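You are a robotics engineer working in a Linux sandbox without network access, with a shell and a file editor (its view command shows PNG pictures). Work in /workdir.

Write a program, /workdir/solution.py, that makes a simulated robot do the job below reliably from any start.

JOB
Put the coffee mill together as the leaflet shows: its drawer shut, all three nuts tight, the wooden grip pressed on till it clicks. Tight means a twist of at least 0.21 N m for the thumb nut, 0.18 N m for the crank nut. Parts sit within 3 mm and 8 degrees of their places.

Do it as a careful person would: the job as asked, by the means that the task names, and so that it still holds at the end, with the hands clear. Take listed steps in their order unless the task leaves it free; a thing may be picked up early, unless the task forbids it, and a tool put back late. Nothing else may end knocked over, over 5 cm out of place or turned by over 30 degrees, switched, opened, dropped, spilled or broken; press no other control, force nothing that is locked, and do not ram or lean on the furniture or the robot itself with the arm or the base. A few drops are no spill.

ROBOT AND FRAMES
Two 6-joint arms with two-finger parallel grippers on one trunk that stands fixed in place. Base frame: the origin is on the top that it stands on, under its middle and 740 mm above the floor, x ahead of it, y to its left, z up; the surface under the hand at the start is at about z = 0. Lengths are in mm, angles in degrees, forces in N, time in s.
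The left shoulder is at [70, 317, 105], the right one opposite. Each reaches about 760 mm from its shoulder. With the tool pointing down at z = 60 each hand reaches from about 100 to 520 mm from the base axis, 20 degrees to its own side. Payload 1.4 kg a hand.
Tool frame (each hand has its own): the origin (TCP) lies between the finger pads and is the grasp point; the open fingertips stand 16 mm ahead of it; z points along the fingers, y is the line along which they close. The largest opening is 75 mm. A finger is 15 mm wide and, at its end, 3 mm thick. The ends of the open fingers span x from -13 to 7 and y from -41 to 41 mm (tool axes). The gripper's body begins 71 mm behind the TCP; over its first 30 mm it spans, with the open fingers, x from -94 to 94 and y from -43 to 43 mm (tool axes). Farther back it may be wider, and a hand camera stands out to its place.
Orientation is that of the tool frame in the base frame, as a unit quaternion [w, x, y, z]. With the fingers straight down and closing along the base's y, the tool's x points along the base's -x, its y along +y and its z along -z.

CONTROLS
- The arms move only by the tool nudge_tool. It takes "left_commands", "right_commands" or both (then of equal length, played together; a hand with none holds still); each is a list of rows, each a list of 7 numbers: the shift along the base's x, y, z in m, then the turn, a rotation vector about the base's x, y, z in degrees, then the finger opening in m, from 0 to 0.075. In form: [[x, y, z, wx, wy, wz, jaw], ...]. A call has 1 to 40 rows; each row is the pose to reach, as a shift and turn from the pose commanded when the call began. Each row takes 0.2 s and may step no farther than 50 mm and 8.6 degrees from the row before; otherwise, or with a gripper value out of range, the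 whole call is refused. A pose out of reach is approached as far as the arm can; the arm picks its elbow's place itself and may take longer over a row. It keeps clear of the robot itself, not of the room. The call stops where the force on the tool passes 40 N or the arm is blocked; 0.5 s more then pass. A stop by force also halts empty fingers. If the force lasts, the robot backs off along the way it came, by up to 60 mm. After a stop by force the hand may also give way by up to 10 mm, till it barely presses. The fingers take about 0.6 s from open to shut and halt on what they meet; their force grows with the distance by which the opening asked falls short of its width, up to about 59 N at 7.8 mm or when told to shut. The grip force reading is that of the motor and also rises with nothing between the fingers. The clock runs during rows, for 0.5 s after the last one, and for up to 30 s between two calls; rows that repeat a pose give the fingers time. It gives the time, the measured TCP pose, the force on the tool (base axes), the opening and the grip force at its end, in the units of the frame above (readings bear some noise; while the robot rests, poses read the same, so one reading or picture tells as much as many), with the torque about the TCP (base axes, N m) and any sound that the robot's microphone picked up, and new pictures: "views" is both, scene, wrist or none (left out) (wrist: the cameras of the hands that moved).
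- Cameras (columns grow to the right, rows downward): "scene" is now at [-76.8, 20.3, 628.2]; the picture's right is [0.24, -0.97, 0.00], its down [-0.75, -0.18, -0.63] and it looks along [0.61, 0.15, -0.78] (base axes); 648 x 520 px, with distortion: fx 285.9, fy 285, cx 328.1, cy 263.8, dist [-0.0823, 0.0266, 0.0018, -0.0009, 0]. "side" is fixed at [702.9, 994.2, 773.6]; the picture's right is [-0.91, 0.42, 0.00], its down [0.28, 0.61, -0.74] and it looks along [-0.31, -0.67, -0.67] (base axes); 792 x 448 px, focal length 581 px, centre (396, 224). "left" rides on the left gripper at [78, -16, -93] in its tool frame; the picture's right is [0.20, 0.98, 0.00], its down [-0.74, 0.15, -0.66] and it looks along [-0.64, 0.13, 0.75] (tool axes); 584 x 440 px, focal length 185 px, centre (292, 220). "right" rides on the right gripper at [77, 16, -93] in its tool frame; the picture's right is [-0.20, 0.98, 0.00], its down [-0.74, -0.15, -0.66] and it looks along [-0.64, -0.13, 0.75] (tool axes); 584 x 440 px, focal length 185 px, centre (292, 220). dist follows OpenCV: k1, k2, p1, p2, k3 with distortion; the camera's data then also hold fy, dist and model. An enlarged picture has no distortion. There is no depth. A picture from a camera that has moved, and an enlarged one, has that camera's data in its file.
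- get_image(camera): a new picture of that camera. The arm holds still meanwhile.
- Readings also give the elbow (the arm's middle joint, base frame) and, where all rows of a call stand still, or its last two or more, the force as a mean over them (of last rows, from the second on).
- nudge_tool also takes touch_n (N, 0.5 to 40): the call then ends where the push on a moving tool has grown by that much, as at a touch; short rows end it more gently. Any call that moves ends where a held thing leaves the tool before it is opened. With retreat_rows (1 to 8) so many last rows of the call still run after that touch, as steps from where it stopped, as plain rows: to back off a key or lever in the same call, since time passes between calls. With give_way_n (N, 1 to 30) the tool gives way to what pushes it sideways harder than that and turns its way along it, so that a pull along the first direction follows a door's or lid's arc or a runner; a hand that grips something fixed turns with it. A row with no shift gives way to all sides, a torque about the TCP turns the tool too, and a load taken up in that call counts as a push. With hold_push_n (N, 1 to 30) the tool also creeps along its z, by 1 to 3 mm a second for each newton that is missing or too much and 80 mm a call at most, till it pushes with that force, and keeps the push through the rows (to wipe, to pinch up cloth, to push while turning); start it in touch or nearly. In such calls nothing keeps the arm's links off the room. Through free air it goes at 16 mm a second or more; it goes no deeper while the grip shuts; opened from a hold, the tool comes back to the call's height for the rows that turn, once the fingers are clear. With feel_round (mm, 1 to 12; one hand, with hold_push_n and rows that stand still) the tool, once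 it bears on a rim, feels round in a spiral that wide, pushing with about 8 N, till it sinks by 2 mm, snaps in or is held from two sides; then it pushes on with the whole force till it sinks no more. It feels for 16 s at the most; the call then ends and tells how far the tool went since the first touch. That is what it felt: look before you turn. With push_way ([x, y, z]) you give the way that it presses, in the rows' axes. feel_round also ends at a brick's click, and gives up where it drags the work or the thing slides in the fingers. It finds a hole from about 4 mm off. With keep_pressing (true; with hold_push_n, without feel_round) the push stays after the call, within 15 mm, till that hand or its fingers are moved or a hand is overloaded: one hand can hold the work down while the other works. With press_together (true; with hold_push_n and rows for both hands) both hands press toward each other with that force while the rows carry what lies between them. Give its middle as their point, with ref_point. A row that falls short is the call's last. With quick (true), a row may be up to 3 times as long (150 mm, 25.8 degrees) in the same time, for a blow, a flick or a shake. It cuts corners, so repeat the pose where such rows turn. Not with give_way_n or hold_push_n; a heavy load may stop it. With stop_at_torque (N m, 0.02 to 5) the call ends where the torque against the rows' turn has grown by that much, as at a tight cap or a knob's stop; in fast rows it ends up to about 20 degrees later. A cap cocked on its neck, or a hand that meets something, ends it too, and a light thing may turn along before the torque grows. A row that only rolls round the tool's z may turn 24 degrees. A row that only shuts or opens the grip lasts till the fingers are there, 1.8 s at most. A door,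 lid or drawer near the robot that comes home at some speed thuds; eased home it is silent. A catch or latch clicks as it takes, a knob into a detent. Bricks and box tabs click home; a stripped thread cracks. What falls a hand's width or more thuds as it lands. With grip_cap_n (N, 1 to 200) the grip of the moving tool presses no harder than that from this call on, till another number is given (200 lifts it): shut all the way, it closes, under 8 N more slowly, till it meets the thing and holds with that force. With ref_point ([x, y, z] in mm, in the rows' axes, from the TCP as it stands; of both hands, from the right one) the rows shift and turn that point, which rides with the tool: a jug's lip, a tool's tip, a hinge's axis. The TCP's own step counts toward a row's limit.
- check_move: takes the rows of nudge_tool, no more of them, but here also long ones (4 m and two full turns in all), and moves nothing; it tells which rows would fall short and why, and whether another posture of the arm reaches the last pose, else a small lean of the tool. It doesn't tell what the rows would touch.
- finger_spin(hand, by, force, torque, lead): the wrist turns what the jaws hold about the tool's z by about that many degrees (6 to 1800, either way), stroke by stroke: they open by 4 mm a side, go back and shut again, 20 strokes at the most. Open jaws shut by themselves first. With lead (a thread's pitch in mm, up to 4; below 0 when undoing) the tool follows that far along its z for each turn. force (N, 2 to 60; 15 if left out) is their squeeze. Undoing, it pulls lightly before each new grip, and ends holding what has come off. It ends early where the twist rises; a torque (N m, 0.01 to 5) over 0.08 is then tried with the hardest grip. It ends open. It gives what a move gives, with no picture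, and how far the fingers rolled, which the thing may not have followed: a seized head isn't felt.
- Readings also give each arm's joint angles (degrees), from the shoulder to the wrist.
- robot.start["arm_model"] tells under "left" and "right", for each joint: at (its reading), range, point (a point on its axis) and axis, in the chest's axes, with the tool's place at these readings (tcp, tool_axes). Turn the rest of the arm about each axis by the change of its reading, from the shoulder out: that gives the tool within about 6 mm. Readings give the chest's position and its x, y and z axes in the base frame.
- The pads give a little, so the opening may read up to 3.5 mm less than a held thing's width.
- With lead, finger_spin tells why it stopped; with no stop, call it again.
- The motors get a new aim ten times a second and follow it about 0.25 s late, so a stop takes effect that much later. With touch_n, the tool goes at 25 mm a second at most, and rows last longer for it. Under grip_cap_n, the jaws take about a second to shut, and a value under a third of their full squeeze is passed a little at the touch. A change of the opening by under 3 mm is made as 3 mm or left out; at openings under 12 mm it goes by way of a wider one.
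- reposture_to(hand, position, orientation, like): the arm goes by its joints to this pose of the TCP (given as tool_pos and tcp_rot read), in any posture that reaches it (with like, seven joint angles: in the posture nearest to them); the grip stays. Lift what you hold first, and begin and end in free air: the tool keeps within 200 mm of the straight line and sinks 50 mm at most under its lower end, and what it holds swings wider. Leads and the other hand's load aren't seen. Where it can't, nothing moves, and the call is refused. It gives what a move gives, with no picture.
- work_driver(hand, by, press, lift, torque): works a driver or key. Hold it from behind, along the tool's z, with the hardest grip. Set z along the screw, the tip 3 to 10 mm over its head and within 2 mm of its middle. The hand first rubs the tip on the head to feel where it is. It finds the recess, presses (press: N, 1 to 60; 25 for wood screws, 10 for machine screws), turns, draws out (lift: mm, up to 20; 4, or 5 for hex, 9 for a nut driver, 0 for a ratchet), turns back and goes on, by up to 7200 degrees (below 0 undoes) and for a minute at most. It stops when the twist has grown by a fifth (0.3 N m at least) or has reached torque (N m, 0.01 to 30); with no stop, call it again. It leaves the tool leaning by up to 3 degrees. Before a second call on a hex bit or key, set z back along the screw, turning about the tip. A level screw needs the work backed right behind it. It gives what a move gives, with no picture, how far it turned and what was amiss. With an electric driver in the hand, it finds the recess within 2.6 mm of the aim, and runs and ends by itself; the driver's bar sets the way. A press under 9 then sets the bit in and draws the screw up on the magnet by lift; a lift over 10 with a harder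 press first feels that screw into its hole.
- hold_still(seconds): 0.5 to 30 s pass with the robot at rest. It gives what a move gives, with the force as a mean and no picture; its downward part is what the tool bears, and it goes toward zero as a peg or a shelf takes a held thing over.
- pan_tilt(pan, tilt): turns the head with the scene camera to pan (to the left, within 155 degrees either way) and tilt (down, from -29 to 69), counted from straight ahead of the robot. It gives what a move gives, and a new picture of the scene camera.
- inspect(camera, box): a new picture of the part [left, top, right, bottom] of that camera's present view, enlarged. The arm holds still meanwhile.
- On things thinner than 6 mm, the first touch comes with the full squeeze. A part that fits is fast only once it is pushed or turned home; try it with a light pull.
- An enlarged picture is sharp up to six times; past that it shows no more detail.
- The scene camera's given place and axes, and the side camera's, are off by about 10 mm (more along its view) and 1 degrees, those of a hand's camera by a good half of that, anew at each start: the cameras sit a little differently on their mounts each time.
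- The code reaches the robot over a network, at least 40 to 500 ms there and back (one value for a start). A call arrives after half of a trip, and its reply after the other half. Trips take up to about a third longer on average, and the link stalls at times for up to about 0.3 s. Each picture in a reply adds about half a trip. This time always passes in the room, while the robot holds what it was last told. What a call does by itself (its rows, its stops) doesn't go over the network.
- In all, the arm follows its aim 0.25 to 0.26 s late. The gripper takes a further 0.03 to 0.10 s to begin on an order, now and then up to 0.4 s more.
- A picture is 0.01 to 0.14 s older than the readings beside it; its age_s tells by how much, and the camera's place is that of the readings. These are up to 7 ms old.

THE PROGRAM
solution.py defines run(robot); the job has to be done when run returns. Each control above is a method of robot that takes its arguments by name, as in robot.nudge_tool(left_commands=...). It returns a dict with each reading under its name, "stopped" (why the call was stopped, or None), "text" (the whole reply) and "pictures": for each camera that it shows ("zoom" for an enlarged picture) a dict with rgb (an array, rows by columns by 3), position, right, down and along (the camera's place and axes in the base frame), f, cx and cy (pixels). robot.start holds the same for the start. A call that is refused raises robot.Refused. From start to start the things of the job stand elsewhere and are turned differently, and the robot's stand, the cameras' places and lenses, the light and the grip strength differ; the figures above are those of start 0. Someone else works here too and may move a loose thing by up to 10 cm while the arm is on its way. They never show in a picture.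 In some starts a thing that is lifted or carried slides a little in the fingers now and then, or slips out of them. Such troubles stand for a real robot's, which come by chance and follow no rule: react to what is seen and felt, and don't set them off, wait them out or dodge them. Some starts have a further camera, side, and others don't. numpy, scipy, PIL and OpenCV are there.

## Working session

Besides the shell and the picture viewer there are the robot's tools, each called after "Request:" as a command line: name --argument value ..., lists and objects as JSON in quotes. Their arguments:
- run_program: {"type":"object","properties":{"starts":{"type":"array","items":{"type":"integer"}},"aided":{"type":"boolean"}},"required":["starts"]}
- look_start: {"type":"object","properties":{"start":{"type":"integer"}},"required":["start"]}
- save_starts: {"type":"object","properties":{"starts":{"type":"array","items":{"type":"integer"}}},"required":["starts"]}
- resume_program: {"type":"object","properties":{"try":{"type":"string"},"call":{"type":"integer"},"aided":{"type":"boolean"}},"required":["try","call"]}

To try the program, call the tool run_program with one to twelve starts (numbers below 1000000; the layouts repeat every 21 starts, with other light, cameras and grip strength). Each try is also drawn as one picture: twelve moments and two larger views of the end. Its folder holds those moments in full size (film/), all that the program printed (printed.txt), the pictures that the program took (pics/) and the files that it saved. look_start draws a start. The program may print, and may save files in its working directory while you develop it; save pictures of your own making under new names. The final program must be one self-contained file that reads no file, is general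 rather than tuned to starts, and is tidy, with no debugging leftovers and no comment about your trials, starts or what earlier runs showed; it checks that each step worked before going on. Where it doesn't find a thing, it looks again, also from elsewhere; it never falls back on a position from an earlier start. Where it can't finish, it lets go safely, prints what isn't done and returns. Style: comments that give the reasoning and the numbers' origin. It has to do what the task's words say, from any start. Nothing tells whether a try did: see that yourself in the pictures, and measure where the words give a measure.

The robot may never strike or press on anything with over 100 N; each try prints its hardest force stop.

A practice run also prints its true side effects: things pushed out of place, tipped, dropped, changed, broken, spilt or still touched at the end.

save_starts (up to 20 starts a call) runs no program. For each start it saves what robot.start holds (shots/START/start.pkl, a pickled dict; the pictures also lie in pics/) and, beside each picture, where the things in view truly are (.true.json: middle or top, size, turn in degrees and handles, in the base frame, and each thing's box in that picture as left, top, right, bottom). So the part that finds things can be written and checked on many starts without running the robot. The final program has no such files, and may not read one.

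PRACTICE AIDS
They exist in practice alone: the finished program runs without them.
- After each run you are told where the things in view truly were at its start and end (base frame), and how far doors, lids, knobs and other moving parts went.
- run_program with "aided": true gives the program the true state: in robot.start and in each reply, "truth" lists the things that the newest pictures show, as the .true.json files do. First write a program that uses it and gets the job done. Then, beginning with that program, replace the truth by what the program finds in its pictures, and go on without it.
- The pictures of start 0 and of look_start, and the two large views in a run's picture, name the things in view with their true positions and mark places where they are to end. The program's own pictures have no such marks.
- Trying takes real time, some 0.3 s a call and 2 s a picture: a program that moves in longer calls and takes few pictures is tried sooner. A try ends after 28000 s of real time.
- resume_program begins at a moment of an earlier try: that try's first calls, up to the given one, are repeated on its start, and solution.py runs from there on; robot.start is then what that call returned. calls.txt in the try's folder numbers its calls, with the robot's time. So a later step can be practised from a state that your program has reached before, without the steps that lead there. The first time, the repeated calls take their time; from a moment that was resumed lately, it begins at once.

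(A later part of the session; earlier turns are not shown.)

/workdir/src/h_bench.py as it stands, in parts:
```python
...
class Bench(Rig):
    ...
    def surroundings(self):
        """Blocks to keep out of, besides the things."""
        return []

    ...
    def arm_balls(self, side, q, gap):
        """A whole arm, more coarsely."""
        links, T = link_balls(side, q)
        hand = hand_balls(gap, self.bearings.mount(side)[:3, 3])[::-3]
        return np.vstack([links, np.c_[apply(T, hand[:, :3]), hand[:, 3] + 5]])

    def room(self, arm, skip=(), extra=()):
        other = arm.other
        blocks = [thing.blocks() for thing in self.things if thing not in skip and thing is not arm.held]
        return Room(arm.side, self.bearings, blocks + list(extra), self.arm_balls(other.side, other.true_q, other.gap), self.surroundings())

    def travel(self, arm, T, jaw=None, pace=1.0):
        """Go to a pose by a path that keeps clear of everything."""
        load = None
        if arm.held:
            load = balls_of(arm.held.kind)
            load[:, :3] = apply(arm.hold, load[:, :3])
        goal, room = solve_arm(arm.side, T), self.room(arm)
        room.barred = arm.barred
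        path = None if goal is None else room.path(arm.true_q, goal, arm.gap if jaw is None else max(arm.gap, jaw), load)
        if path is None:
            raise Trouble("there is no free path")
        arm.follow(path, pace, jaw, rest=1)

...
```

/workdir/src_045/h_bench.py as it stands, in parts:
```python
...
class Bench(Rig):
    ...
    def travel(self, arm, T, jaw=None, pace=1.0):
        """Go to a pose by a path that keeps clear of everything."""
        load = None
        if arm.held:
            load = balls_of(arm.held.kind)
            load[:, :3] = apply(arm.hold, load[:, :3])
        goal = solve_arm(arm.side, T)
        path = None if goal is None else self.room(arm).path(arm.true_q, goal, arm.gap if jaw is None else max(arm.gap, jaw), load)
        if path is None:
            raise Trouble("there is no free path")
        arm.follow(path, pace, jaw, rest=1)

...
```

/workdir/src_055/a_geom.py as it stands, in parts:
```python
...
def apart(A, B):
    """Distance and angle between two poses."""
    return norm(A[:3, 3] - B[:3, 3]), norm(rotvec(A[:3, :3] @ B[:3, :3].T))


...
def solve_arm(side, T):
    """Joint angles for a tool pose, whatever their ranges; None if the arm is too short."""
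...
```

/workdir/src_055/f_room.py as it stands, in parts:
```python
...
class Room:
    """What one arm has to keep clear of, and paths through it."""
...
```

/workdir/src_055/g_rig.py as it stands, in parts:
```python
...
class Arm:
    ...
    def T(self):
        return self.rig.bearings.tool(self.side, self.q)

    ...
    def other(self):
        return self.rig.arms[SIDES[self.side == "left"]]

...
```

```bash
cd /workdir; sed -n 186,196p runs/055_start195/log.txt | cut -c1-330; sed -n 244,250p runs/055_start195/log.txt | cut -c1-200; for n in 420 421 422 428 429 498 499 505 510 511; do grep "^#$n " runs/055_start195/replies.txt | cut -c1-520; done; sed -n '/def park/,/def calibrate/p' src/i_survey.py; sed -n '/    def play/,/    def grip/p' src/g_rig.py;  sed -n '/    def path/,$p' src/f_room.py
```

```text
STEP 8 put the cone burr on #407 727s cpu 32 real 1115
      sight_loose v107 #409 crank arm scene => fit(0.84 n345 s0.4 [ 0.5  0.1 -0.5 -0.   0.1  0. ]) 
      sight_loose v108 #410 thumb nut scene => fit(0.77 n148 s0.5 [ 0.1 -0.1  0.1 -0.   0.   3.5]) 
      sight_loose v109 #411 hopper cover scene => fit(0.82 n279 s1.2 [ 1.4 -0.  -1.3 -0.1  0.2 -1. ]) 
  > take_thing #411 727s cpu 33 cone burr way(right lean 41 w24 score 13 extra  blk [])
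      sight_loose v110 #416 cone burr right => fit(0.81 n455 s3.7 [-7.1 -1.8  2.8  0.4  0.4 -1.6]) 
      sight_held v111 #420 right => fit(0.68 n224 s0.4 [ 0.1  0.1 -0.   0.5  0.5 -0.3]) 
   !! #421 752s nudge_tool None ['left hand out of reach, approached as far as the arm can: row 8 (row 8: the arm would meet the other arm; short by 9.0 mm and 3.0 degrees)', "left joints allow a turn about the tool's z of: [0.0, -130.0]"]
  TROUBLE #422 754s the arm would meet the robot ['fit', 'put_on', 'fetch', 'begin', 'park', 'travel', 'follow', 'glide', 'play']
      sight_loose v113 #426 crank arm scene => fit(0.84 n345 s0.4 [ 0.5  0.2 -0.4 -0.   0.1 -0. ]) 
      sight_loose v114 #427 hopper cover scene => fit(0.82 n280 s1.2 [ 1.3 -0.  -1.2 -0.1  0.2 -1.5]) 
  TROUBLE #505 859s the arm would meet the robot ['fit', 'put_on', 'fetch', 'begin', 'park', 'travel', 'follow', 'glide', 'play']
      sight_loose v149 #509 crank arm scene => fit(0.84 n345 s0.4 [ 0.5  0.2 -0.5 -0.   0.1 -0. ]) 
      sight_loose v150 #510 hopper cover scene => fit(0.82 n280 s1.3 [ 1.5 -0.  -1.3 -0.1  0.2 -1.4]) 
   !! #511 867s nudge_tool None ['left hand out of reach, approached as far as the arm can: row 13 (row 13: the arm would meet the other arm; short by 11.0 mm and 3.0 degrees)', "left joints allow a t
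      sight_held v151 #513 right => fit(0.71 n386 s0.5 [ 0.   0.  -0.   0.3 -0.  -0.7]) 
      sight_case v152 #514 right 0.5 => fit(0.78 n133 s0.9 [-0.1  0.3 -0.1  0.1  0.  -0.1]) 
  > feel_in #514 875s cpu 41 right
#420 748.4 [1145] inspect ['right', 4] [] None
#421 751.8 [1150] nudge_tool [10] ['left hand out of reach, approached as far as the arm can: row 8 (row 8: the arm would meet the other arm; short by 9.0 mm and 3.0 degrees)', "left joints allow a turn about the tool's z of: [0.0, -130.0]"] ('left', [250.7, 270.1, 274.9], [0.4, 0.3, 2.9], 49.1, 0.0, [6.0, -36.2, 0.0, 100.5, 72.0, 87.7, 3.9])
#422 754.2 [1154] nudge_tool [7] ["left joints allow a turn about the tool's z of: [150.0, -120.0]"] ('left', [241.0, 369.9, 288.2], [-0.8, 2.0, 3.5], 49.1, 0.0, [-20.2, -34.3, 0.0, 96.1, 74.3, 93.5, 9.1])
#428 761.8 [1172] nudge_tool [9] ['left hand out of reach, approached as far as the arm can: row 7 (row 7: the arm would meet the other arm; short by 12.0 mm and 2.0 degrees)', "left joints allow a turn about the tool's z of: [0.0, -100.0]"] ('left', [249.3, 259.0, 284.6], [0.5, 0.2, 1.9], 49.1, 0.0, [10.8, -34.4, 0.0, 96.9, 74.2, 90.1, 6.4])
#429 764.3 [1175] nudge_tool [7] ["left joints allow a turn about the tool's z of: [150.0, -120.0]"] ('left', [245.9, 359.4, 287.4], [1.4, -1.5, -1.0], 49.1, 0.1, [-16.8, -34.4, 0.0, 96.5, 73.8, 93.2, 8.3])
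#498 851.0 [1370] nudge_tool [24] ["left hand out of reach, approached as far as the arm can: row 11 (row 11: the arm would meet the robot's body; short by 11.0 mm and 4.0 degrees)", "left joints allow a turn about the tool's z of: [40.0, 0.0]"] ('left', [163.2, 435.9, 171.7], [1.7, 0.0, 1.2], 49.1, 0.1, [-1.1, -36.2, 0.0, 132.7, 72.1, 145.2, 6.2])
#499 852.3 [1373] nudge_tool [7] ["left hand out of reach, approached as far as the arm can: row 1 (row 1: the arm would meet the robot's body; short by 7.0 mm and 2.0 degrees)", "left joints allow a turn about the tool's z of: [40.0, 0.0]"] ('left', [163.1, 435.9, 171.7], [1.8, -0.6, 1.3], 49.1, 0.1, [-1.1, -36.2, 0.0, 132.7, 72.1, 145.2, 6.2])
#505 858.6 [1387] nudge_tool [13] ["left hand out of reach, approached as far as the arm can: row 1 (row 1: the arm would meet the robot's body; short by 9.0 mm and 1.0 degrees)", "left joints allow a turn about the tool's z of: [40.0, 0.0]"] ('left', [163.0, 435.9, 171.6], [0.4, -1.1, 0.7], 49.1, 0.0, [-1.1, -36.2, 0.0, 132.7, 72.1, 145.2, 6.2])
#510 860.9 [1398] inspect ['scene', 4] [] None
#511 867.4 [1404] nudge_tool [15] ['left hand out of reach, approached as far as the arm can: row 13 (row 13: the arm would meet the other arm; short by 11.0 mm and 3.0 degrees)', "left joints allow a turn about the tool's z of: [0.0, -130.0]"] ('left', [248.7, 273.3, 267.4], [-0.2, 0.5, 0.7], 49.1, 0.1, [7.5, -36.4, 0.0, 101.7, 72.2, 90.3, 3.5])
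def parked(side, azimuth):
    """Drawn back and up, over everything but the leaflet."""
    return pose(ARM_FOOT[side] * (1, 1, 0) + 190 * along(azimuth) + 270 * Z, tool_rot(azimuth, 45))


class Survey(Bench):
    def __init__(self, robot):
        super().__init__(robot)
        self.table = None           # the table's outline, as far as it has been seen
        self.refuted = []           # faint finds that a closer look didn't bear out
        self.spindle_drawn = False  # till it has been drawn out, the spindle is found by its block

    def missing(self):
        kinds = list(WANTED)
        for thing in self.things:
            if thing.kind in kinds and not thing.unsure:
                kinds.remove(thing.kind)
        return kinds

    def surroundings(self):
        """The wall behind the leaflet, and a ceiling over whatever hasn't been found yet."""
        blocks = []
        missing = [kind for kind in self.missing() if kind is not LEAFLET]
        if missing:
            tallest = max(SPINDLE_IN_BLOCK + SPINDLE_LENGTH if kind is BLOCK else apply(kind.stances[0], kind.mesh.points)[:, 2].max() for kind in missing)
            blocks.append(placed_blocks([slab(-2000, 2000, -2000, 2000, 0, tallest)], np.eye(4)))
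        if LEAFLET not in self.missing():
            T = self.the(LEAFLET).T
            edge = max(((self.table - T[:2, 3]) @ T[:2, 1]).max(), LEAFLET.blocks[0, 1] * 2)
            walls = [T @ pose((0, edge, 0))]
            # The leaflet may stand 7 degrees askew, so the table's far edge is heeded too. That is traced to within 20 mm.
            for corner, side in zip(self.table, np.roll(self.table, -1, 0) - self.table):
                if norm(side) > 100 and abs(wrap(heading(side) + 180 - yaw_of(T))) < 25:
                    walls.append(flat(*corner, heading(side) + 180) @ pose((0, -20, 0)))
            blocks += [placed_blocks([slab(-2000, 2000, 0, 500, 0, 2000)], wall) for wall in walls]
        return blocks

    def on_table(self, points):
        """How far inside the table's outline these points lie."""
        sides = np.roll(self.table, -1, 0) - self.table
        inward = np.c_[-sides[:, 1], sides[:, 0]] / np.linalg.norm(sides, axis=1, keepdims=True)
        return ((np.atleast_2d(points)[:, None, :2] - self.table) * inward).sum(2).min(1)

    @staticmethod
    def off_limits(point):
        return min(norm(point - foot) for foot in ARM_FOOT.values()) > 900

    def trace_table(self, colours):
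        rim = colours.view.on_level(colours.table_hull, 0)[:, :2]
        rim = np.vstack([rim] + ([] if self.table is None else [self.table]))
        self.table = cv2.convexHull(np.clip(rim, -2000, 2000).astype(np.float32))[:, 0].astype(float)

    def park(self, *arms, avoid=None):
        """Out of the scene camera's way, and clear of the balls to avoid: straight ahead, or as near to that as may be."""
        for arm in arms or self.arms.values():
            room, outward = self.room(arm), np.sign(ARM_FOOT[arm.side][1])
            places = [parked(arm.side, outward * azimuth) for azimuth in (5, 18, 32, -10, 48, 65, 85, 105)]

            def clearance(T):
                if avoid is None:
                    return min(room.at(T, 75), 35)
                return min(room.at(T, 75), 35, least_gap(self.arm_balls(arm.side, solve_arm(arm.side, T), 75), avoid) - 25)

            # While the other arm has a thing in hand, this one stays where it is if it may.
            here = [T for T in places if apart(T, arm.T)[0] < 15 and arm.other.held]
            T = max(here + places, key=clearance)
            if apart(T, arm.T)[0] > 15:
                self.travel(arm, T)

    @staticmethod
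    def lay(thing, view, fit):
        """Take a thing's place from a fit. A camera's aim is good to 0.15 degrees on the head and
        0.6 on a hand, which tells the more the flatter it looks across the table."""
        thing.lying = on_the_table(view, thing.kind, fit.T, thing.lying)
        sight = thing.middle - view.camera[:3, 3]
        thing.doubt = 2 + math.radians(0.15 if view.name == "scene" else 0.6) * (sight @ sight) / abs(sight[2])

    def identify(self, colours, blob, kinds, toppled=False):
        """Which of these kinds shows on this blob, by its colours and then by its edges. Gives the thing or None."""
        view, guesses = colours.view, []
        for kind in set(kinds):
            if colours.area(kind.paint, blob) > 0.2 * kind.paint_area and (kind is not SPINDLE or self.spindle_drawn):
                for stance in kind.stances[:None if toppled else 1]:
                    guesses += [(score, kind, T) for score, T in colours.guess(kind, stance, blob)[:3] if score > 0.25]
        guesses.sort(key=lambda guess: -guess[0])
        best, found = 1.15, None
        for score, kind, T in guesses[:12 if toppled else 6]:
            if score < guesses[0][0] - 0.25:
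                continue
            thing = Thing(kind, T, self)
            slide = 1.5 + kind.radius / 15
            prior = self.bearings.doubt(view, thing.placed, thing.middle) * 0.25 + spread((slide, slide, 0.3), (0.2, 0.2, 6))
            fit = locate(view, kind.mesh, T, prior + rocking(kind, T), thing.middle, self.others_than(near=thing.middle),
                         (0, -6, 6) if kind.radius > 40 or on_its_side(T) else (0,), 3, restarts=6 * (kind is CASE))
            score, shown = colours.agreement(kind.mesh, fit.T)
            self.note(kind, fit, score, shown)
            if fit.cover > 0.35 and score[0] > 0.4 and shown[0] > 0.35 and fit.cover + score[0] > best:
                self.lay(thing, view, fit)
                best, found = fit.cover + score[0], thing
                # The corner of a half hidden thing can pass for a small one with a merit of up to 1.3.
                thing.faint, thing.tumbled = best < 1.38 or shown[0] < 0.8, toppled and thing.loose
                refuted = any(other.kind is kind and norm(other.middle - thing.middle) < 15 for other in self.refuted)
                if thing.faint and refuted or shown[0] < (0.45 if best > 1.45 else 0.65) or self.off_limits(thing.middle):
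                    found = None
                elif thing.tumbled:
                    thing.doubt = max(thing.doubt, 10)      # so that it gets a closer look
        return found

    def find_leaflet(self, colours):
        """It is too like the wall to be told by its colour, so its foot is looked for."""
        view, best, found = colours.view, 1.2, None
        bare = colours.like("table")
        for T in colours.straight_feet(420):
            fit = locate(view, LEAFLET.mesh, T, spread((12, 5, 8), (0.6, 0.6, 2), T), tries=3)
            # The fit may catch on the printed frame, so it only tells the place along the foot's line.
            T = shifted(T, T[:3, 0] * (T[:3, 0] @ (on_the_table(view, LEAFLET, fit.T, T) - T)[:3, 3]))
            # A strip of table lies before its foot; behind the board none shows.
            front, face = (view.project(apply(T, [(x, y, z) for x in range(-200, 201, 10) for y, z in rows]))
                           for rows in ([(-20, 0)], [(10, 17), (35, 60), (70, 120), (130, 225)]))
            free = view.sample(front, 1 - colours.covered) * view.inside(front)
            score = (view.sample(front, bare) * free).sum() / (free.sum() + 3) - 3 * view.sample(face, bare).mean()
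            self.note(LEAFLET, fit, [score], [free.mean()])
            if fit.cover > 0.45 and fit.cover + score > best:
                best, found = fit.cover + score, Thing(LEAFLET, T, self)
        if found:
            self.things.append(found)
            self.cover(colours, found)

    def note(self, *a):
        pass

    def adopt(self, thing):
        self.things.append(thing)
        if thing.kind is CASE:
            self.bearings.forget_case(thing.lying, 20, 3)
        if thing.kind is BLOCK and not self.spindle_drawn:
            self.things.append(self.spindle_in_block())

    def spindle_in_block(self):
        return Thing(SPINDLE, shifted(self.the(BLOCK).T, SPINDLE_IN_BLOCK * Z), self)

    def search(self, name, kinds=WANTED, toppled=False, keen=False):
        """Look for the missing ones of these kinds with a camera. Gives the wide picture's colours."""
        wide = self.colours(self.look(name))
        if name == "scene":
            self.trace_table(wide)
        if LEAFLET in kinds and LEAFLET in self.missing():
            self.find_leaflet(wide)
        if SPINDLE in kinds and SPINDLE in self.missing() and BLOCK not in self.missing():
            # It may have slipped straight back into its hole.
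            spindle = self.spindle_in_block()
            seen = self.sight_loose(spindle, name)
            self.things += [spindle] * bool(seen and seen[1].cover > 0.5)
        tried = []
        while True:
            wanted = [kind for kind in self.missing() if kind in kinds and kind is not LEAFLET]
            blobs = [(blob, wide.view.on_level(blob.mean(0), 0)) for blob in wide.blobs(keen)] if wanted else []
            blobs = [(blob, p) for blob, p in blobs if all(norm(p - before) > 12 for before in tried)
                     and not self.off_limits(p) and norm(p - wide.view.camera[:3, 3]) < wide.view.f * 4.5
                     and (any(wide.area(kind.paint, blob) > 0.1 * kind.paint_area for kind in wanted)
                          or keen and len(blob) < 200 and all(norm((p - thing.middle)[:2]) > thing.kind.radius + 20 for thing in self.things))]
            if not blobs or len(tried) > 40:
                return wide
            blob, p = blobs[0]
            tried.append(p)
            close = self.colours(self.look(name, wide.view.on_level(blob, 10), 25))
            for blob in close.blobs():
                # What touches the picture's edge gets a picture of its own.
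                mine = close.view.inside(blob, 12).all() or norm(close.view.on_level(blob.mean(0), 0) - p) < 40
                while mine and len(blob) > 30:
                    thing = self.identify(close, blob, [kind for kind in wanted if kind in self.missing()], toppled)
                    if not thing:
                        break
                    self.adopt(thing)
                    self.cover(wide, thing)
                    self.cover(close, thing)
                    blob = blob[close.covered[blob[:, 1], blob[:, 0]] == 0]

    def viewpoints(self, arm, target, distances):
        """Tool poses from which the hand camera sees a point above its fingers, nearest first."""
        room, eye = self.room(arm), self.bearings.mount(arm.side)[:3, 3]
        bearing = heading(target - ARM_FOOT[arm.side])
        for distance in distances:
            found = []
            for swing, down, skew in itertools.product((0, -35, 35, -70, 70), (30, 42, 54, 66, 78), (0, -25, 25)):
                R = tool_rot(bearing + swing + skew, 80 - down)
                T = pose(target - distance * rz(bearing + swing) @ ry(down)[:, 0] - R @ eye, R)
                # Swung round by over 105 degrees, the arm is soon stopped by the pole.
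                if slack(arm.side, T) > 5 and abs(solve_arm(arm.side, T)[0]) < 105 and room.at(T, 75) > 22:
                    ray = np.linspace(apply(T, eye), target, 40)[:-3]
                    if gaps_to(room.solids, np.c_[ray, np.zeros(len(ray))]).min() > 5:
                        found.append(T)
            if found:
                yield found

    def calibrate(self, arm, count=5):
    def play(self, aims, jaws=None, pressing=False, **options):
        """Send commanded poses as rows, with an opening for each. Only a stop on torque is no trouble."""
        jaws = np.broadcast_to(self.jaw if jaws is None else jaws, len(aims))
        for first in range(0, len(aims), 40):
            part = slice(first, first + 40)
            try:
                reply = self.rig.take(self.rig.robot.nudge_tool(**self.rows(aims[part], jaws[part]), **options))
            except self.rig.robot.Refused as refusal:
                raise Trouble(f"a move was refused: {refusal}") from refusal
            self.aim, self.jaw = aims[part][-1], float(jaws[part][-1])
            distance, angle = apart(self.aim, self.read)
            if reply["stopped"] or distance > 70 or "out of reach" in reply["text"] and (angle > 20 or not pressing and distance > 15):
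                self.aim = self.read
                if "stop_at_torque" in options and re.search("torque|twist", reply["stopped"] or ""):
                    break
                raise Trouble(reply["stopped"] or ("the arm would meet the robot" if "would meet" in reply["text"] else "the arm couldn't follow"))
        return reply

    def glide(self, aims, pace=1.0, jaw=None, rest=0):
        """Run through commanded poses, easing in and out. At pace 1 a row is 40 mm or 7.5 degrees."""
        aims = [self.aim] + list(aims)
        marks = np.cumsum([0] + [max(d / 40, a / 7.5, 1e-6) for d, a in map(apart, aims, aims[1:])]) / pace
        rows = []
        for start, end in itertools.pairwise(np.linspace(0, marks[-1], math.ceil(marks[-1] / 33) + 1)):
            count = math.ceil(end - start + min(2.0, 1.5 * (end - start)))
            speeds = np.minimum(1, np.minimum(np.arange(count) + 1, count - np.arange(count)) / 3)
            for mark in start + (end - start) * np.cumsum(speeds) / speeds.sum():
                k = min(max(np.searchsorted(marks, mark), 1), len(aims) - 1)
                rows.append(between(aims[k - 1], aims[k], (mark - marks[k - 1]) / (marks[k] - marks[k - 1])))
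        # Fingers that have just let go may still straddle something, so they narrow only 200 mm on, or at the end.
        rows, jaw = rows + rows[-1:] * rest, self.jaw if jaw is None else jaw
        jaws = [max(jaw, self.jaw) if k < min(6, len(rows) - 1) else jaw for k in range(len(rows))]
        if self.q[2] < FOREARM_BEND + 18:
            # From a straight arm the controller may bend the elbow either way, which shows after some 10 mm.
            count = next((k for k, q in enumerate(solve_arm(self.side, T) for T in rows) if q is not None and q[2] > FOREARM_BEND + 22), 0)
            if count:
                self.play(rows[:count], jaws[:count])
                rows, jaws = rows[count:], jaws[count:]
        self.unbuckle()
        return self.play(rows, jaws)

    def unbuckle(self):
        if self.buckled:
            *xyz, w = Rotation.from_matrix(self.read[:3, :3]).as_quat()
            self.rig.take(self.rig.robot.reposture_to(hand=self.side, position=self.read[:3, 3].tolist(), orientation=[float(v) for v in (w, *xyz)],
                                                      like=reading_from_joints(self.side, self.q)))
            self.aim = self.read

    def line(self, *poses, speed=100, rest=0):
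        """Straight lines through true poses, at up to `speed` mm/s."""
        return self.glide([self.command_for(T) for T in poses], speed / 200, rest=rest)

    def follow(self, path, pace=1.0, jaw=None, rest=0):
        """Along a path of true joint angles. Where the controller won't go on, the arm backs up the way it came."""
        dense = [a + (b - a) * share for a, b in itertools.pairwise(path)
                 for share in np.linspace(0, 1, math.ceil(np.abs(b - a).max() / 4) + 2)[1:]]
        aims = [forward(self.side, self.rig.bearings.reading_for(self.side, q)) for q in dense]
        try:
            return self.glide(aims, pace, jaw, rest)
        except Trouble as trouble:
            if "meet the robot" in str(trouble):
                k = int(np.argmin([swept(q, self.true_q) for q in dense]))
                self.barred = self.barred[-3:] + dense[k + 1:k + 2]
                if k:
                    self.glide(aims[max(k - 8, 0):k][::-1], pace)
            raise

    def trim(self, share=1.0):
        """Rows are relative, so a load's droop is made good by counting from where the hand is."""
        self.aim = between(self.aim, self.read, share)

    def grip(self, jaw, **options):
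    def path(self, a, b, gap, load=None, margin=18):
        """Joint angles to pass through from a to b, or None. Grows a tree from each end till they meet."""
        # The ends may lie close to things, so each first rises to where the margin holds.
        ends = [self.way_out(q, gap, load, margin) for q in (a, b)]
        margin = min(margin, *(self.at_joints(end[-1], gap, load) - 1 for end in ends))
        if margin < 2:
            return None

        def share(p, q):
            return self.free_share(p, q, gap, load, margin)

        def grow(tree, goal, partly):
            """Gives the new branch, if it gets to the goal."""
            branch = min(tree, key=lambda branch: norm(branch[-1] - goal))
            got = share(branch[-1], goal)
            if got == 1 or partly and got * norm(goal - branch[-1]) > 6:
                tree.append(branch + [goal if got == 1 else branch[-1] + 0.75 * got * (goal - branch[-1])])
                return tree[-1] if got == 1 else None

        trees = [[[end[-1]]] for end in ends]
        way = [ends[0][-1], ends[1][-1]] if share(ends[0][-1], ends[1][-1]) == 1 else None
        for attempt in range(5000):
            if way:
                break
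            # Halfway and higher is tried first; later the guesses stray ever farther.
            guess = a + (b - a) * DICE.uniform(-0.1, 1.1, 6) + DICE.normal(0, min(8 + attempt, 40), 6) - vec(0, 20, 5, 15, 0, 0) * DICE.uniform(0, 1.5)
            if attempt > 300 and attempt % 4 < 2:
                # An arm that is hemmed in has to feel its way out from where its tree has got to.
                guess = trees[attempt % 2][DICE.integers(len(trees[attempt % 2]))][-1] + DICE.normal(0, (8, 12, 12, 15, 20, 25))
            guess = np.clip(guess, JOINT_LOW + vec(0, 0, 15, 0, 0, 0), JOINT_HIGH)
            # The hand never points within 40 degrees of straight up, nor swings round behind the robot.
            if guess[1:4].sum() > 40 and abs(guess[0]) < max(100, abs(a[0]) + 5, abs(b[0]) + 5) and self.at_joints(guess, gap, load) >= margin:
                grown = [grow(tree, guess, attempt > 60) for tree in trees]
                if all(grown):
                    way = grown[0] + grown[1][-2::-1]
        if way is None:
            return None
        short = [way[0]]
        while len(way) > 1:
            way = way[next(k for k in range(len(way) - 1, 0, -1) if k == 1 or share(way[0], way[k]) == 1):]
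            short.append(way[0])
        return ends[0][:-1] + (short if load is None else self.kept_low(short, gap, load, margin)) + ends[1][-2::-1]

    def kept_low(self, way, gap, load, margin):
        """A thing is best carried low and over bare table: if it slips from under 70 mm it stays where it
        falls, and from higher up it bounces and rolls off. Bends a path that way, one point at a time."""
        def marked(q):
            T = forward(self.side, q)
            x, y, z = apply(T, load[:, :3].mean(0))
            return q, T, 1 + z / 80 + 2 * np.clip(1 - gaps_to(self.solids, np.array([(x, y, 15, 0)])).min() / 80, 0, 1)

        def cost(*marks):
            """Each stretch counts by the time that it takes."""
            return sum(norm(vec(*apart(A, B)) / (40, 7.5)) * (r + s) for (_, A, r), (_, B, s) in itertools.pairwise(marks))

        marks = [marked(a + (b - a) * share) for a, b in itertools.pairwise(way)
                 for share in np.linspace(0, 1, math.ceil(swept(a, b) / 130), endpoint=False)] + [marked(way[-1])]
        for k in list(range(1, len(marks) - 1)) * 100:
            before, now, after = marks[k - 1:k + 2]
            smooth = now[0] + ((before[0] + after[0]) / 2 - now[0]) * DICE.uniform(0, 0.8, 6)
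            q = solve_arm(self.side, shifted(forward(self.side, smooth), DICE.normal((0, 0, -8), 14)))
            if q is None or (q < JOINT_LOW + 3).any() or (q > JOINT_HIGH - 3).any() or cost(before, marked(q), after) >= cost(before, now, after):
                continue
            # The hand cuts corners by some 10 mm, so these points keep that much more clear.
            if self.at_joints(q, gap, load) > 30 and all(self.free_share(p, q, gap, load, margin) == 1 for p in (before[0], after[0])):
                marks[k] = marked(q)
        return [mark[0] for mark in marks]

    def way_out(self, q, gap, load, margin):
        """Short steps from q, to ever more clearance, till the margin holds."""
        way, clear = [q], self.at_joints(q, gap, load)
        while clear < margin + 2 and len(way) < 16:
            T = forward(self.side, way[-1])
            inward = unit((ARM_FOOT[self.side] - T[:3, 3]) * (1, 1, 0))
            directions = [unit(d) for d in (Z, -T[:3, 2], Z + inward, inward, Z - inward, Z + T[:3, 1], Z - T[:3, 1], inward - Z / 4)]
            # Fingers that straddle something gain nothing till they are past it.
            for count in range(1, 7):
                gaps = [self.at(shifted(T, 8 * count * d), gap, load) for d in directions]
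                if max(gaps, default=-99) > clear + 0.3:
                    break
                directions = [d for d, kept in zip(directions, gaps) if kept > clear - 0.7]
            else:
                break
            way += [solve_arm(self.side, shifted(T, 8 * (k + 1) * directions[np.argmax(gaps)])) for k in range(count)]
            clear = max(gaps)
        return way
```

```bash
cd /workdir; sed -n 436,470p runs/055_start182/log.txt | cut -c1-150; sed -n 502,530p runs/055_start182/log.txt | cut -c1-150;  sed -n 394,420p runs/055_start181/log.txt | cut -c1-150; sed -n 262,284p runs/055_start199/log.txt | cut -c1-150
```

```text
      sight_seated v204 #891 crank arm scene 1.0 2.0 2.0 20.0 => None TRUE [  1.6   0.4 176. ] yaw -9 tilt 1
  > take_thing #891 1398s cpu 66 wooden grip way(left lean 75 w24 score 14 extra  blk [])
      sight_loose v205 #894 wooden grip left => fit(0.67 n593 s3.7 [-7.9 -3.7 -2.6  1.2  0.2  2.4]) 
      sight_held v206 #899 left => fit(0.41 n311 s3.2 [-0.1 -0.2 -4.2  2.7  0.2  0.4]) 
      sight_held v207 #901 left => fit(0.44 n546 s1.0 [-0.   0.1 -0.5 -2.1 -1.9  0.1]) 
      sight_case v208 #902 left 0.5 => None 
      sight_case v209 #903 left 0.5 => None 
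      sight_case v210 #904 left 0.6 => None 
      sight_case v211 #905 scene 0.5 => fit(0.66 n200 s0.5 [ 0.   0.3  0.  -0.   0.   0. ]) 
      sight_seated v212 #906 crank arm left 1.0 2.0 2.0 5.0 => fit(0.86 n448 s2.1 [-0.8  0.   0.8  0.7 -0.  -9.4]) TRUE [  1.6   0.4 176. ] yaw -9 til
  > feel_in #906 1420s cpu 68 left
        sink #911 False [ 69.7  -8.8 208.9] -> [ 70.2  -6.9 206.9] short 3.7 F [1.0, -1.3, 3.0]
        sink #915 False [ 69.4 -10.5 209.5] -> [ 70.6  -8.4 207.8] short 3.8 F [0.7, -0.3, 2.1]
        sink #921 False [ 70.2  -9.7 211. ] -> [ 70.4  -8.9 207.8] short 2.9 F [-0.2, -0.8, 2.9]
        sink #925 False [ 70.4  -7.8 210.5] -> [ 71.5  -7.2 207.7] short 2.8 F [0.0, 1.4, 2.7]
        sink #930 False [ 70.2 -11.4 211.3] -> [ 71.3  -9.9 208.1] short 3.2 F [0.3, -0.3, 2.2]
        sink #934 False [ 71.8  -9.1 211.2] -> [ 72.4  -8.1 207.9] short 2.7 F [0.5, 0.9, 1.9]
        sink #939 False [ 68.5 -12.3 210.4] -> [ 68.3 -10.9 208.1] short 2.8 F [1.0, -0.9, 3.1]
        sink #944 False [ 68.4  -9.2 210.7] -> [ 67.3  -7.5 207.9] short 2.7 F [-0.9, -1.2, 2.4]
        sink #947 False [ 70.3  -6.4 211. ] -> [ 70.1  -4.  207.9] short 2.7 F [1.2, -1.1, 2.1]
        sink #953 False [ 71.5 -11.2 212.4] -> [ 71.1 -10.4 208.1] short 2.9 F [1.1, -1.4, 1.5]
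        sink #959 False [ 72.   -7.  212.3] -> [ 71.3  -5.7 208. ] short 2.9 F [0.1, -1.2, 1.6]
        sink #963 False [ 68.9  -7.7 211.2] -> [ 68.8  -6.9 208.2] short 3.0 F [1.3, -1.2, 2.4]
        sink #968 False [ 69.5 -12.8 210.7] -> [ 68.9 -11.9 208.2] short 2.9 F [-1.2, 0.5, 1.7]
        sink #973 False [ 67.6 -10.9 210.8] -> [ 68.3  -8.6 208.1] short 2.8 F [1.2, 0.1, 2.2]
        sink #979 False [ 69.4  -9.3 211.3] -> [ 70.4  -8.6 208. ] short 2.7 F [0.5, 0.5, 2.0]
        sink #984 False [ 71.2  -4.6 210.9] -> [ 71.6  -4.3 208. ] short 2.7 F [-1.0, 0.6, -1.3]
        sink #989 False [ 71.3 -13.1 211.7] -> [ 70.8 -10.6 208. ] short 2.7 F [-0.6, -0.1, 2.8]
        sink #993 False [ 71.5  -9.2 211. ] -> [ 72.2  -8.6 208. ] short 2.7 F [0.1, 0.7, 3.3]
  TROUBLE #994 1527s the wooden grip doesn't go on ['fit_grip', 'put_on', 'w', 'feel_in']
      sight_seated v214 #998 crank arm scene 1.0 2.0 2.0 5.0 => fit(0.74 n100 s1.7 [-0.3 -0.8 -0.9  0.3 -1.2  6.7]) TRUE [  2.   -0.2 176. ] yaw -1 ti
  > put_away #998 1528s cpu 69 left
  > put_down #998 1528s cpu 69 way(left lean 70 w24 score 16 extra  blk [])
      sight_held v215 #1002 left => fit(0.50 n313 s0.9 [ 0.1  0.   0.3 -0.   0.1 -0.2]) 
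        sink #1005 False [161.5 -59.1  18.2] -> [161.4 -58.6  13.9] short 1.5 F [-0.9, -1.2, 4.2]
  TROUBLE #1129 1688s the wooden grip doesn't go on ['fit_grip', 'put_on', 'w', 'feel_in']
      sight_seated v226 #1133 crank arm scene 1.0 2.0 2.0 5.0 => fit(0.78 n69 s1.9 [-0.6 -2.3 -1.3  1.  -1.2  3.6]) TRUE [  2.5   0.2 176. ] yaw 3 til
  > put_away #1133 1690s cpu 76 left
  > put_down #1133 1690s cpu 76 way(left lean 74 w24 score 17 extra  blk [])
      sight_held v227 #1135 left => fit(0.50 n261 s1.6 [-0.1 -0.2 -1.3  0.9 -2.9  0. ]) 
        sink #1137 False [161.3 -58.1  17.5] -> [161.  -57.6  16.5] short 3.9 F [-0.6, 1.9, 7.8]
      sight_loose v228 #1140 wooden grip left => fit(0.70 n508 s1.9 [ 0.4 -7.6  4.6 -0.2  0.7  1.7]) 
  > take_thing #1140 1703s cpu 79 wooden grip way(left lean 85 w24 score 17 extra  blk [])
      sight_loose v229 #1142 wooden grip left => fit(0.64 n591 s2.2 [ 3.4  2.6  4.  -0.2  0.8  0.3]) 
      sight_held v230 #1147 left => fit(0.48 n228 s1.2 [-0.1  0.   1.3  0.3 -1.4 -0.7]) 
      sight_held v231 #1149 left => fit(0.43 n226 s2.4 [ 0.  -0.1  1.6  3.8  4.6  0.1]) 
      sight_case v232 #1150 left 0.5 => None 
      sight_case v233 #1151 left 0.5 => None 
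      sight_case v234 #1152 left 0.6 => None 
      sight_case v235 #1153 scene 0.5 => fit(0.65 n202 s0.4 [-0.   0.1 -0.  -0.   0.   0. ]) 
      sight_seated v236 #1154 crank arm left 1.0 2.0 2.0 5.0 => fit(0.72 n459 s1.3 [ 0.3  0.6  1.1 -1.6  0.8  0.5]) TRUE [  2.5   0.2 176. ] yaw 3 til
  > feel_in #1154 1725s cpu 83 left
        sink #1159 False [ 70.8   4.7 209.9] -> [ 70.8   4.9 206.7] short 3.4 F [1.9, -1.1, 0.9]
        sink #1163 False [ 69.8   5.6 209.4] -> [ 70.    6.4 206.5] short 2.7 F [-0.6, 0.1, 2.9]
        sink #1167 False [ 69.3   3.7 209.2] -> [ 69.2   3.1 205.5] short 1.7 F [-0.4, 0.1, 1.4]
        sink #1172 False [ 71.2   6.8 209.3] -> [ 71.5   6.7 206.3] short 2.6 F [0.4, 0.7, 2.0]
        sink #1176 True [ 70.7   3.  209.3] -> [ 71.4   2.2 203.8] short 0.2 F [0.6, 1.0, 1.8]
        sink #1177 False [ 71.4   2.2 203.8] -> [ 70.6   3.  203.1] short 3.4 F [-0.9, 1.0, 2.1]
        sink #1183 False [ 70.1   7.3 209.3] -> [ 70.7   7.8 206.4] short 2.7 F [-0.1, 1.8, 1.4]
        sink #1188 False [ 68.7   4.7 209. ] -> [ 68.8   5.8 205.3] short 1.5 F [-0.6, 0.5, 2.9]
        sink #1192 True [ 69.6   2.4 210. ] -> [ 69.4   2.9 204.4] short 0.7 F [0.4, 1.2, 1.4]
        sink #1193 False [ 69.4   2.9 204.4] -> [ 69.4   2.5 202.6] short 2.9 F [0.2, 1.5, 2.4]
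        sink #1197 False [ 71.8   5.6 209. ] -> [ 72.5   6.2 206. ] short 2.3 F [0.3, 1.2, 2.0]
        sink #1202 False [ 68.6   6.8 209.3] -> [ 68.2   6.3 206. ] short 2.2 F [-0.5, 1.1, 2.2]
      sight_case v177 #733 right 0.5 => None 
      sight_case v178 #734 right 0.6 => None 
      sight_case v179 #735 scene 0.5 => fit(0.65 n306 s0.8 [ 0.2  0.2 -0.3 -0.   0.  -0.1]) 
      sight_seated v180 #736 crank arm right 1.0 2.0 2.0 5.0 => fit(0.68 n452 s3.5 [-5.8 -1.7  2.   0.1  0.6 -0. ]) TRUE [  1.6   1.  176. ] yaw -2 ti
  > feel_in #736 1146s cpu 52 right
        sink #741 True [ 74.9  -5.4 208.4] -> [ 76.1  -5.6 202.9] short 0.2 F [-0.2, -0.1, 1.7]
        sink #742 False [ 76.1  -5.6 202.9] -> [ 75.9  -5.5 201.7] short 2.8 F [0.6, 0.1, 2.3]
        sink #746 True [ 75.5  -4.4 208.8] -> [ 75.6  -3.9 202.9] short 0.1 F [-0.4, 0.7, 0.5]
        sink #747 False [ 75.6  -3.9 202.9] -> [ 76.3  -4.5 201. ] short 2.2 F [-0.3, 0.0, 1.4]
        sink #748 False [ 76.3  -4.5 201. ] -> [ 76.9  -5.6 199.6] short 5.7 F [0.2, -0.5, 1.3]
  TROUBLE #749 1163s the wooden grip sticks on its way ['fit_grip', 'put_on', 'w', 'feel_in']
      sight_seated v182 #753 crank arm scene 1.0 2.0 2.0 5.0 => fit(0.80 n59 s2.1 [ 2.1 -0.5  1.6 -1.2 -2.6 -1.8]) TRUE [  1.6   0.2 176. ] yaw -3 til
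  > put_away #753 1164s cpu 52 right
  > put_down #753 1164s cpu 52 way(right lean 104 w24 score 20 extra  blk [])
      sight_held v183 #755 right => None 
      sight_held v184 #756 right => fit(0.44 n255 s1.7 [ 0.1  0.8  1.4 -1.5  0.8 -0.3]) 
        sink #758 True [216.8 104.9  17. ] -> [216.9 105.8  13.5] short 1.0 F [1.3, 3.1, 3.3]
      sight_loose v185 #761 wooden grip right => fit(0.73 n492 s1.5 [ 7.   0.8 -1.3 -0.2  0.2  6.9]) 
  > take_thing #761 1176s cpu 54 wooden grip way(right lean 100 w24 score 20 extra  blk [])
      sight_loose v186 #764 wooden grip right => fit(0.68 n578 s2.3 [ 1.   1.  -2.3 -0.4  0.3 -7.9]) 
      sight_held v187 #768 right => fit(0.66 n442 s0.6 [ 0.1  0.  -0.3  0.5 -0.2 -0.4]) 
      sight_held v188 #771 right => fit(0.64 n415 s0.9 [ 0.   0.1  0.1  0.  -0.1  0.3]) 
      sight_case v189 #772 right 0.5 => None 
      sight_case v190 #773 right 0.5 => None 
      sight_case v191 #774 right 0.6 => None 
      sight_case v192 #775 scene 0.5 => fit(0.67 n181 s0.4 [ 0.  -0.  -0.2 -0.  -0.   0. ]) 
      sight_seated v193 #776 crank arm right 1.0 2.0 2.0 5.0 => fit(0.70 n453 s1.3 [-0.3 -0.  -1.2  1.3  1.9  0.9]) TRUE [  1.6   0.2 176. ] yaw -3 ti
        stroke 9 #496 737s twist 0.09 gap 28.2 turned 2.49  -45 lag [ 0.3 -0.2 -1.7] -0.5 z 99.5  
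        stroke 10 #498 742s twist 0.04 gap 28.2 turned 2.74  -45 lag [-1.  -0.3 -2.1] -0.5 z 99.2  
        stroke 11 #500 748s twist 0.10 gap 28.2 turned 2.99  -44 lag [ 0.8  0.4 -1.8] -0.5 z 98.9  
        stroke 12 #502 753s twist 0.14 gap 28.2 turned 3.24  -45 lag [ 0.9 -0.2 -2. ] -0.3 z 98.6  
        stroke 13 #504 758s twist 0.06 gap 28.2 turned 3.49  -44 lag [-0.6  0.  -2.4] -0.6 z 98.3  
        stroke 14 #507 763s twist 0.10 gap 28.2 turned 3.73  -44 lag [-0.6  0.2 -1.7] -0.7 z 97.9  TRUE [60.3 -0.3 98. ] yaw 158 tilt 0
        stroke 15 #509 769s twist 0.08 gap 28.2 turned 3.98  -44 lag [-0.8  0.2 -2.3] -0.9 z 97.6  
        stroke 16 #511 774s twist 0.13 gap 28.2 turned 4.23  -44 lag [ 1.5  0.7 -2.2] -0.6 z 97.3  
        stroke 17 #513 779s twist 0.12 gap 28.2 turned 4.48  -44 lag [-0.1  0.3 -0. ] -1.0 z 97.0  
        stroke 18 #515 784s twist 0.11 gap 28.2 turned 4.73  -44 lag [-0.4  0.1 -2.2] -0.7 z 96.7  
        stroke 19 #517 790s twist 0.12 gap 28.2 turned 4.98  -45 lag [ 0.8  0.1 -1.6] -0.1 z 96.4  
        stroke 20 #520 795s twist 0.11 gap 28.2 turned 5.22  -45 lag [-0.3  0.3 -1.4] -0.2 z 96.1  TRUE [60.3 -0.3 96. ] yaw -23 tilt 0
        stroke 21 #523 802s twist -0.01 gap 28.2 turned 5.47  -45 lag [ 0.7 -0.5 -1.5] -0.5 z 95.8  
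        stroke 22 #526 810s twist -0.01 gap 27.5 turned 5.72  -44 lag [ 6.5  2.6 -0.4] -0.8 z 95.5  
        stroke 23 #529 819s twist 0.21 gap 28.2 turned 5.97  -44 lag [-2.  -3.  -1.7] -0.5 z 95.1  
   !! #532 826s nudge_tool stopped in row 6 (right hand): the torque grew by the amount asked; the commanded pose is now the measured one ["right join
  TROUBLE #535 830s the fingers lost the thumb nut ['fasten_thumb_nut', 'fasten', 'w', 'screw']
      sight_loose v137 #539 crank arm scene => fit(0.73 n397 s1.2 [ 1.7  1.  -1.4 -0.2  0.1 -0.1]) 
  > screw #543 842s cpu 45 thumb nut way(left lean 41 w29 score 37 extra 120 blk []) None
   !! #546 847s nudge_tool stopped in row 3 (left hand): the torque grew by the amount asked; the commanded pose is now the measured one ["left joints
        stroke 24 #547 847s twist -0.15 gap 28.2 turned 5.99 TIGHT 54 lag [0. 0. 0.] 0.0 z 94.8  TRUE [60.3 -0.3 95. ] yaw 39 tilt 0
   !! #550 851s nudge_tool stopped in row 3 (left hand): the torque grew by the amount asked; the commanded pose is now the measured one ["left joints
        stroke 25 #551 851s twist -0.16 gap 28.2 turned 5.99 TIGHT 57 lag [0. 0. 0.] 0.0 z 94.8  TRUE [60.3 -0.3 95. ] yaw 40 tilt 0
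```

```bash
cd /workdir; cat > tmp/e1.py <<'E'
from tmp.ed import *
sub('i_survey','''            here = [T for T in places if apart(T, arm.T)[0] < 15 and arm.other.held]
''','''            here = [arm.T] if arm.other.held and arm.T[2, 3] > 240 and solve_arm(arm.side, arm.T) is not None else []
''')
sub('h_bench','''        return Room(arm.side, self.bearings, blocks + list(extra), self.arm_balls(other.side, other.true_q, other.gap), self.surroundings())
''','''        room = Room(arm.side, self.bearings, blocks + list(extra), self.arm_balls(other.side, other.true_q, other.gap), self.surroundings())
        room.barred = arm.barred
        return room
''')
sub('h_bench','''        goal, room = solve_arm(arm.side, T), self.room(arm)
        room.barred = arm.barred
        path = None if goal is None else room.path(''','''        goal = solve_arm(arm.side, T)
        path = None if goal is None else self.room(arm).path(''')
E
PYTHONPATH=. python3 tmp/e1.py; grep -n "self.room(" src/*.py; sed -n 77,130p src/x_dev.py | cut -c1-220; ./simall 0 1 2 3 4 5 6 7 8 9 10 11 12 13 14 15 16 17 18 19 | cut -c1-200
```

```text
src/h_bench.py:124:        path = None if goal is None else self.room(arm).path(arm.true_q, goal, arm.gap if jaw is None else max(arm.gap, jaw), load)
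src/i_survey.py:66:            room, outward = self.room(arm), np.sign(ARM_FOOT[arm.side][1])
src/i_survey.py:191:        room, eye = self.room(arm), self.bearings.mount(arm.side)[:3, 3]
src/i_survey.py:257:        cells = cells[gaps_to(self.room(self.arms["left"]).solids, np.c_[cells, np.full(len(cells), 8)]).min(1) > 0]
for _n in ('take_thing','put_down','rake','slide_case','clear','put_away','find_all','confirm','forget','reach_crank','screw','swing_crank','feel_in'): _before(Mill,_n)
_adopt=Survey.adopt
def _adopt2(self,t):
    _adopt(self,t); log('      FOUND',t.kind.name,t.middle,'%.0f'%yaw_of(t.T),'v%d'%(self.robot.n-1))
Survey.adopt=_adopt2
_sink=Hands.sink
def _sink2(self,arm,T,*a,**k):
    C=inv(self.bearings.case()); H=arm.hold if arm.held else np.eye(4); p0=(C@arm.T@H)[:3,3]; r=_sink(self,arm,T,*a,**k)
    log('        sink #%d'%self.robot.calls,r,p0,'->',(C@arm.T@H)[:3,3],'short %.1f'%(arm.T[2,3]-T[2,3]),'F',self.robot.last[arm.side+'_force']); return r
Hands.sink=_sink2
def _stroked(self,nut,arm,helper,tight,angle):
    k=self.k=getattr(self,'k',0)+1 if nut.turned>130 else 0
    if self.robot.truth and (tight or k%6==2): self.robot.get_image(camera='scene')
    log('        stroke',k,_at(self),'twist %.2f gap %.1f turned %.2f %s %.0f'%(self.robot.last[arm.side+'_torque'][2],arm.gap,nut.turned/360,'TIGHT' if tight else '',angle),'lag',(arm.aimed-arm.T)[:3,3],'%.1f'%rotvec(ar
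Mill.stroked=_stroked
def _troubled(self,t):
    log('  TROUBLE',_at(self),t,[f.name for f in traceback.extract_tb(t.__traceback__)][1:])
    if not isinstance(t,Trouble): log('CRASH',traceback.format_exc())
Mill.troubled=_troubled
def _shared():
    g=globals(); out={n:v for n,v in g.items() if isinstance(v,(Kind,type)) and n[0]!='_'}
    for k,gs in GRASPS.items(): out.update({'%s/%d'%(k.name,i):x for i,x in enumerate(gs+SHIFTS.get(k,[]))})
    return out
def dump(b,tag):
    b.take(b.robot.hold_still(seconds=0.5)); ids={id(v):n for n,v in _shared().items()}; ids[id(b.robot)]='robot'
    class P(pickle.Pickler):
        def persistent_id(s,o): return ids.get(id(o))
    lenses=b.lenses; b.lenses={n:{k:(v if k!='rgb' else np.broadcast_to(np.uint8(0),v.shape[:2]+(0,))) for k,v in l.items()} for n,l in lenses.items()}
    P(open('state_%s.pkl'%tag,'wb')).dump((b,TRUTH,b.robot.calls,b.robot.n)); b.lenses=lenses
def load_state(f,robot):
    sh=_shared(); sh['robot']=robot
    class U(pickle.Unpickler):
        def persistent_load(s,n): return sh[n]
    b,t,robot.calls,robot.n=U(open(f,'rb')).load(); TRUTH.update(t)
    b.__dict__.setdefault('refuted',[]); b.__dict__.setdefault('spindle_drawn',False)
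    for x in b.arms.values(): x.__dict__.setdefault('barred',[])
    for x in b.things: x.__dict__.setdefault('faint',False); x.__dict__.setdefault('tumbled',False); x.__dict__.setdefault('unsure',False)
    return b
def report(b):
    if not b.robot.truth: return
    b.robot.get_image(camera='scene')
    for t in b.things:
        if t.seat is not None: log('END',t.kind.name,truth_of(b,t))
def drive(b,first=0,last=99):
    steps=b.steps()
    try:
        for k,step in list(enumerate(steps))[first:last]:
            log('STEP',k,step[0],_at(b),'cpu %.0f'%time.process_time(),'real %.0f'%(time.time()-_T0)); b.insist(*step[1:]); dump(b,k+1); log('   state',k+1,'call',b.robot.calls)
        log('ALL DONE',_at(b))
    except Trouble as e: log('FAILED',_at(b),e); print('FAILED',e)
    except Exception: log('CRASH',_at(b),traceback.format_exc()); print('CRASH'); return
    b.stand_clear(); report(b); import resource; log('FINISHED',_at(b),'rss',resource.getrusage(resource.RUSAGE_SELF).ru_maxrss//1024,'cpu %.0f'%time.process_time(),'real %.0f'%(time.time()-_T0))
def run(robot):
    drive(Mill(Spy(robot)))
Still running in the background as job /tmp/bash_jobs.1000/76cb44eb67df (pid 19135).
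```

```bash
cd /workdir; cat simall; cat /tmp/bash_jobs.1000/76cb44eb67df/stdout | tail -30 | cut -c1-200; ps aux | grep sim.py | head -4
```

```text
#!/bin/bash
cd /workdir; A=(); B=(); i=0; for k in "$@"; do if ((i%2)); then B+=($k); else A+=($k); fi; i=$((i+1)); done
./py tmp/sim.py "${A[@]}" "" > tmp/o1.txt 2>/dev/null & ./py tmp/sim.py "${B[@]}" "" > tmp/o2.txt 2>/dev/null; wait; cat tmp/o1.txt tmp/o2.txt | sort -n | cut -c1-200
    class P(pickle.Pickler):
        def persistent_id(s,o): return ids.get(id(o))
    lenses=b.lenses; b.lenses={n:{k:(v if k!='rgb' else np.broadcast_to(np.uint8(0),v.shape[:2]+(0,))) for k,v in l.items()} for n,l in lenses.items()}
    P(open('state_%s.pkl'%tag,'wb')).dump((b,TRUTH,b.robot.calls,b.robot.n)); b.lenses=lenses
def load_state(f,robot):
    sh=_shared(); sh['robot']=robot
    class U(pickle.Unpickler):
        def persistent_load(s,n): return sh[n]
    b,t,robot.calls,robot.n=U(open(f,'rb')).load(); TRUTH.update(t)
    b.__dict__.setdefault('refuted',[]); b.__dict__.setdefault('spindle_drawn',False)
    for x in b.arms.values(): x.__dict__.setdefault('barred',[])
    for x in b.things: x.__dict__.setdefault('faint',False); x.__dict__.setdefault('tumbled',False); x.__dict__.setdefault('unsure',False)
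    return b
def report(b):
    if not b.robot.truth: return
    b.robot.get_image(camera='scene')
    for t in b.things:
        if t.seat is not None: log('END',t.kind.name,truth_of(b,t))
def drive(b,first=0,last=99):
    steps=b.steps()
    try:
        for k,step in list(enumerate(steps))[first:last]:
            log('STEP',k,step[0],_at(b),'cpu %.0f'%time.process_time(),'real %.0f'%(time.time()-_T0)); b.insist(*step[1:]); dump(b,k+1); log('   state',k+1,'call',b.robot.calls)
        log('ALL DONE',_at(b))
    except Trouble as e: log('FAILED',_at(b),e); print('FAILED',e)
    except Exception: log('CRASH',_at(b),traceback.format_exc()); print('CRASH'); return
    b.stand_clear(); report(b); import resource; log('FINISHED',_at(b),'rss',resource.getrusage(resource.RUSAGE_SELF).ru_maxrss//1024,'cpu %.0f'%time.process_time(),'real %.0f'%(time.time()-_T0))
def run(robot):
    drive(Mill(Spy(robot)))
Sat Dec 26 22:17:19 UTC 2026
agent    19170  0.0  0.0   4320  2632 ?        S    22:30   0:00 grep sim.py
```

```bash
cd /workdir; cat tmp/o1.txt tmp/o2.txt | cut -c1-220; which py-spy; sed -n 60,140p tmp/sim.py | cut -c1-220
```

```text
0 OK sim 1133 cpu 23 {'PUT DOWN': 1, 'SLIDE': 1}
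2 OK sim 1207 cpu 31 {'PUT DOWN': 3, 'RAKE': 4, 'SLIDE': 1}
4 OK sim 1123 cpu 26 {'PUT DOWN': 1, 'RAKE': 2, 'SLIDE': 1}
6 OK sim 1185 cpu 28 {'PUT DOWN': 3, 'RAKE': 2, 'SLIDE': 1}
8 OK sim 1119 cpu 30 {'PUT DOWN': 2, 'SLIDE': 1}
1 OK sim 1207 cpu 46 {'PUT DOWN': 3, 'SLIDE': 2, 'would meet': 1, 'TROUBLE': 1}
3 OK sim 1104 cpu 27 {'PUT DOWN': 4}
5 OK sim 1152 cpu 28 {'PUT DOWN': 4, 'SLIDE': 1, 'would meet': 2, 'TROUBLE': 2}
7 OK sim 1174 cpu 28 {'PUT DOWN': 3, 'SLIDE': 1}
9 OK sim 1125 cpu 30 {'PUT DOWN': 4}
11 OK sim 1119 cpu 24 {'PUT DOWN': 1, 'SLIDE': 1}
13 OK sim 1128 cpu 26 {'PUT DOWN': 2, 'would meet': 1, 'TROUBLE': 1}
15 OK sim 1201 cpu 51 {'PUT DOWN': 3, 'RAKE': 2, 'SLIDE': 1}
17 OK sim 1100 cpu 22 {'PUT DOWN': 1}
19 OK sim 1206 cpu 30 {'PUT DOWN': 3, 'RAKE': 2, 'SLIDE': 1}
Arm.may_reach=may_reach
g['print']=lambda *a:None
def go(k,jig=0):
    OUT.clear(); b=Fake(k,jig); t0=time.process_time(); ok=True
    for step in b.steps():
        say('  ',step[0],'%.0fs cpu %.0f'%(b.clock,time.process_time()-t0))
        try: b.insist(*step[1:])
        except Trouble as e: say('FAILED',step[0],e); ok=False; break
        except Exception: say('CRASH',traceback.format_exc()); ok=False; break
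    if ok: b.stand_clear()
    txt='\n'.join(OUT); open(f'/workdir/tmp/sim{k}.txt','w').write(txt+'\n')
    print(k,'OK' if ok else OUT[-1][-600:],'sim %.0f cpu %.0f'%(b.clock,time.process_time()-t0),{w:txt.count(w) for w in ('PUT DOWN','RAKE','SLIDE','SWING','CRANKED','would meet','TROUBLE','TOO LONG','REACH','TOUCH') if 
    return b
V=False
if __name__=='__main__':
    V=len(sys.argv)==2
    for k in sys.argv[1:]: go(*map(int,k.split(':')))which: no py-spy in (/usr/local/sbin:/usr/local/bin:/usr/sbin:/usr/bin:/sbin:/bin)
```

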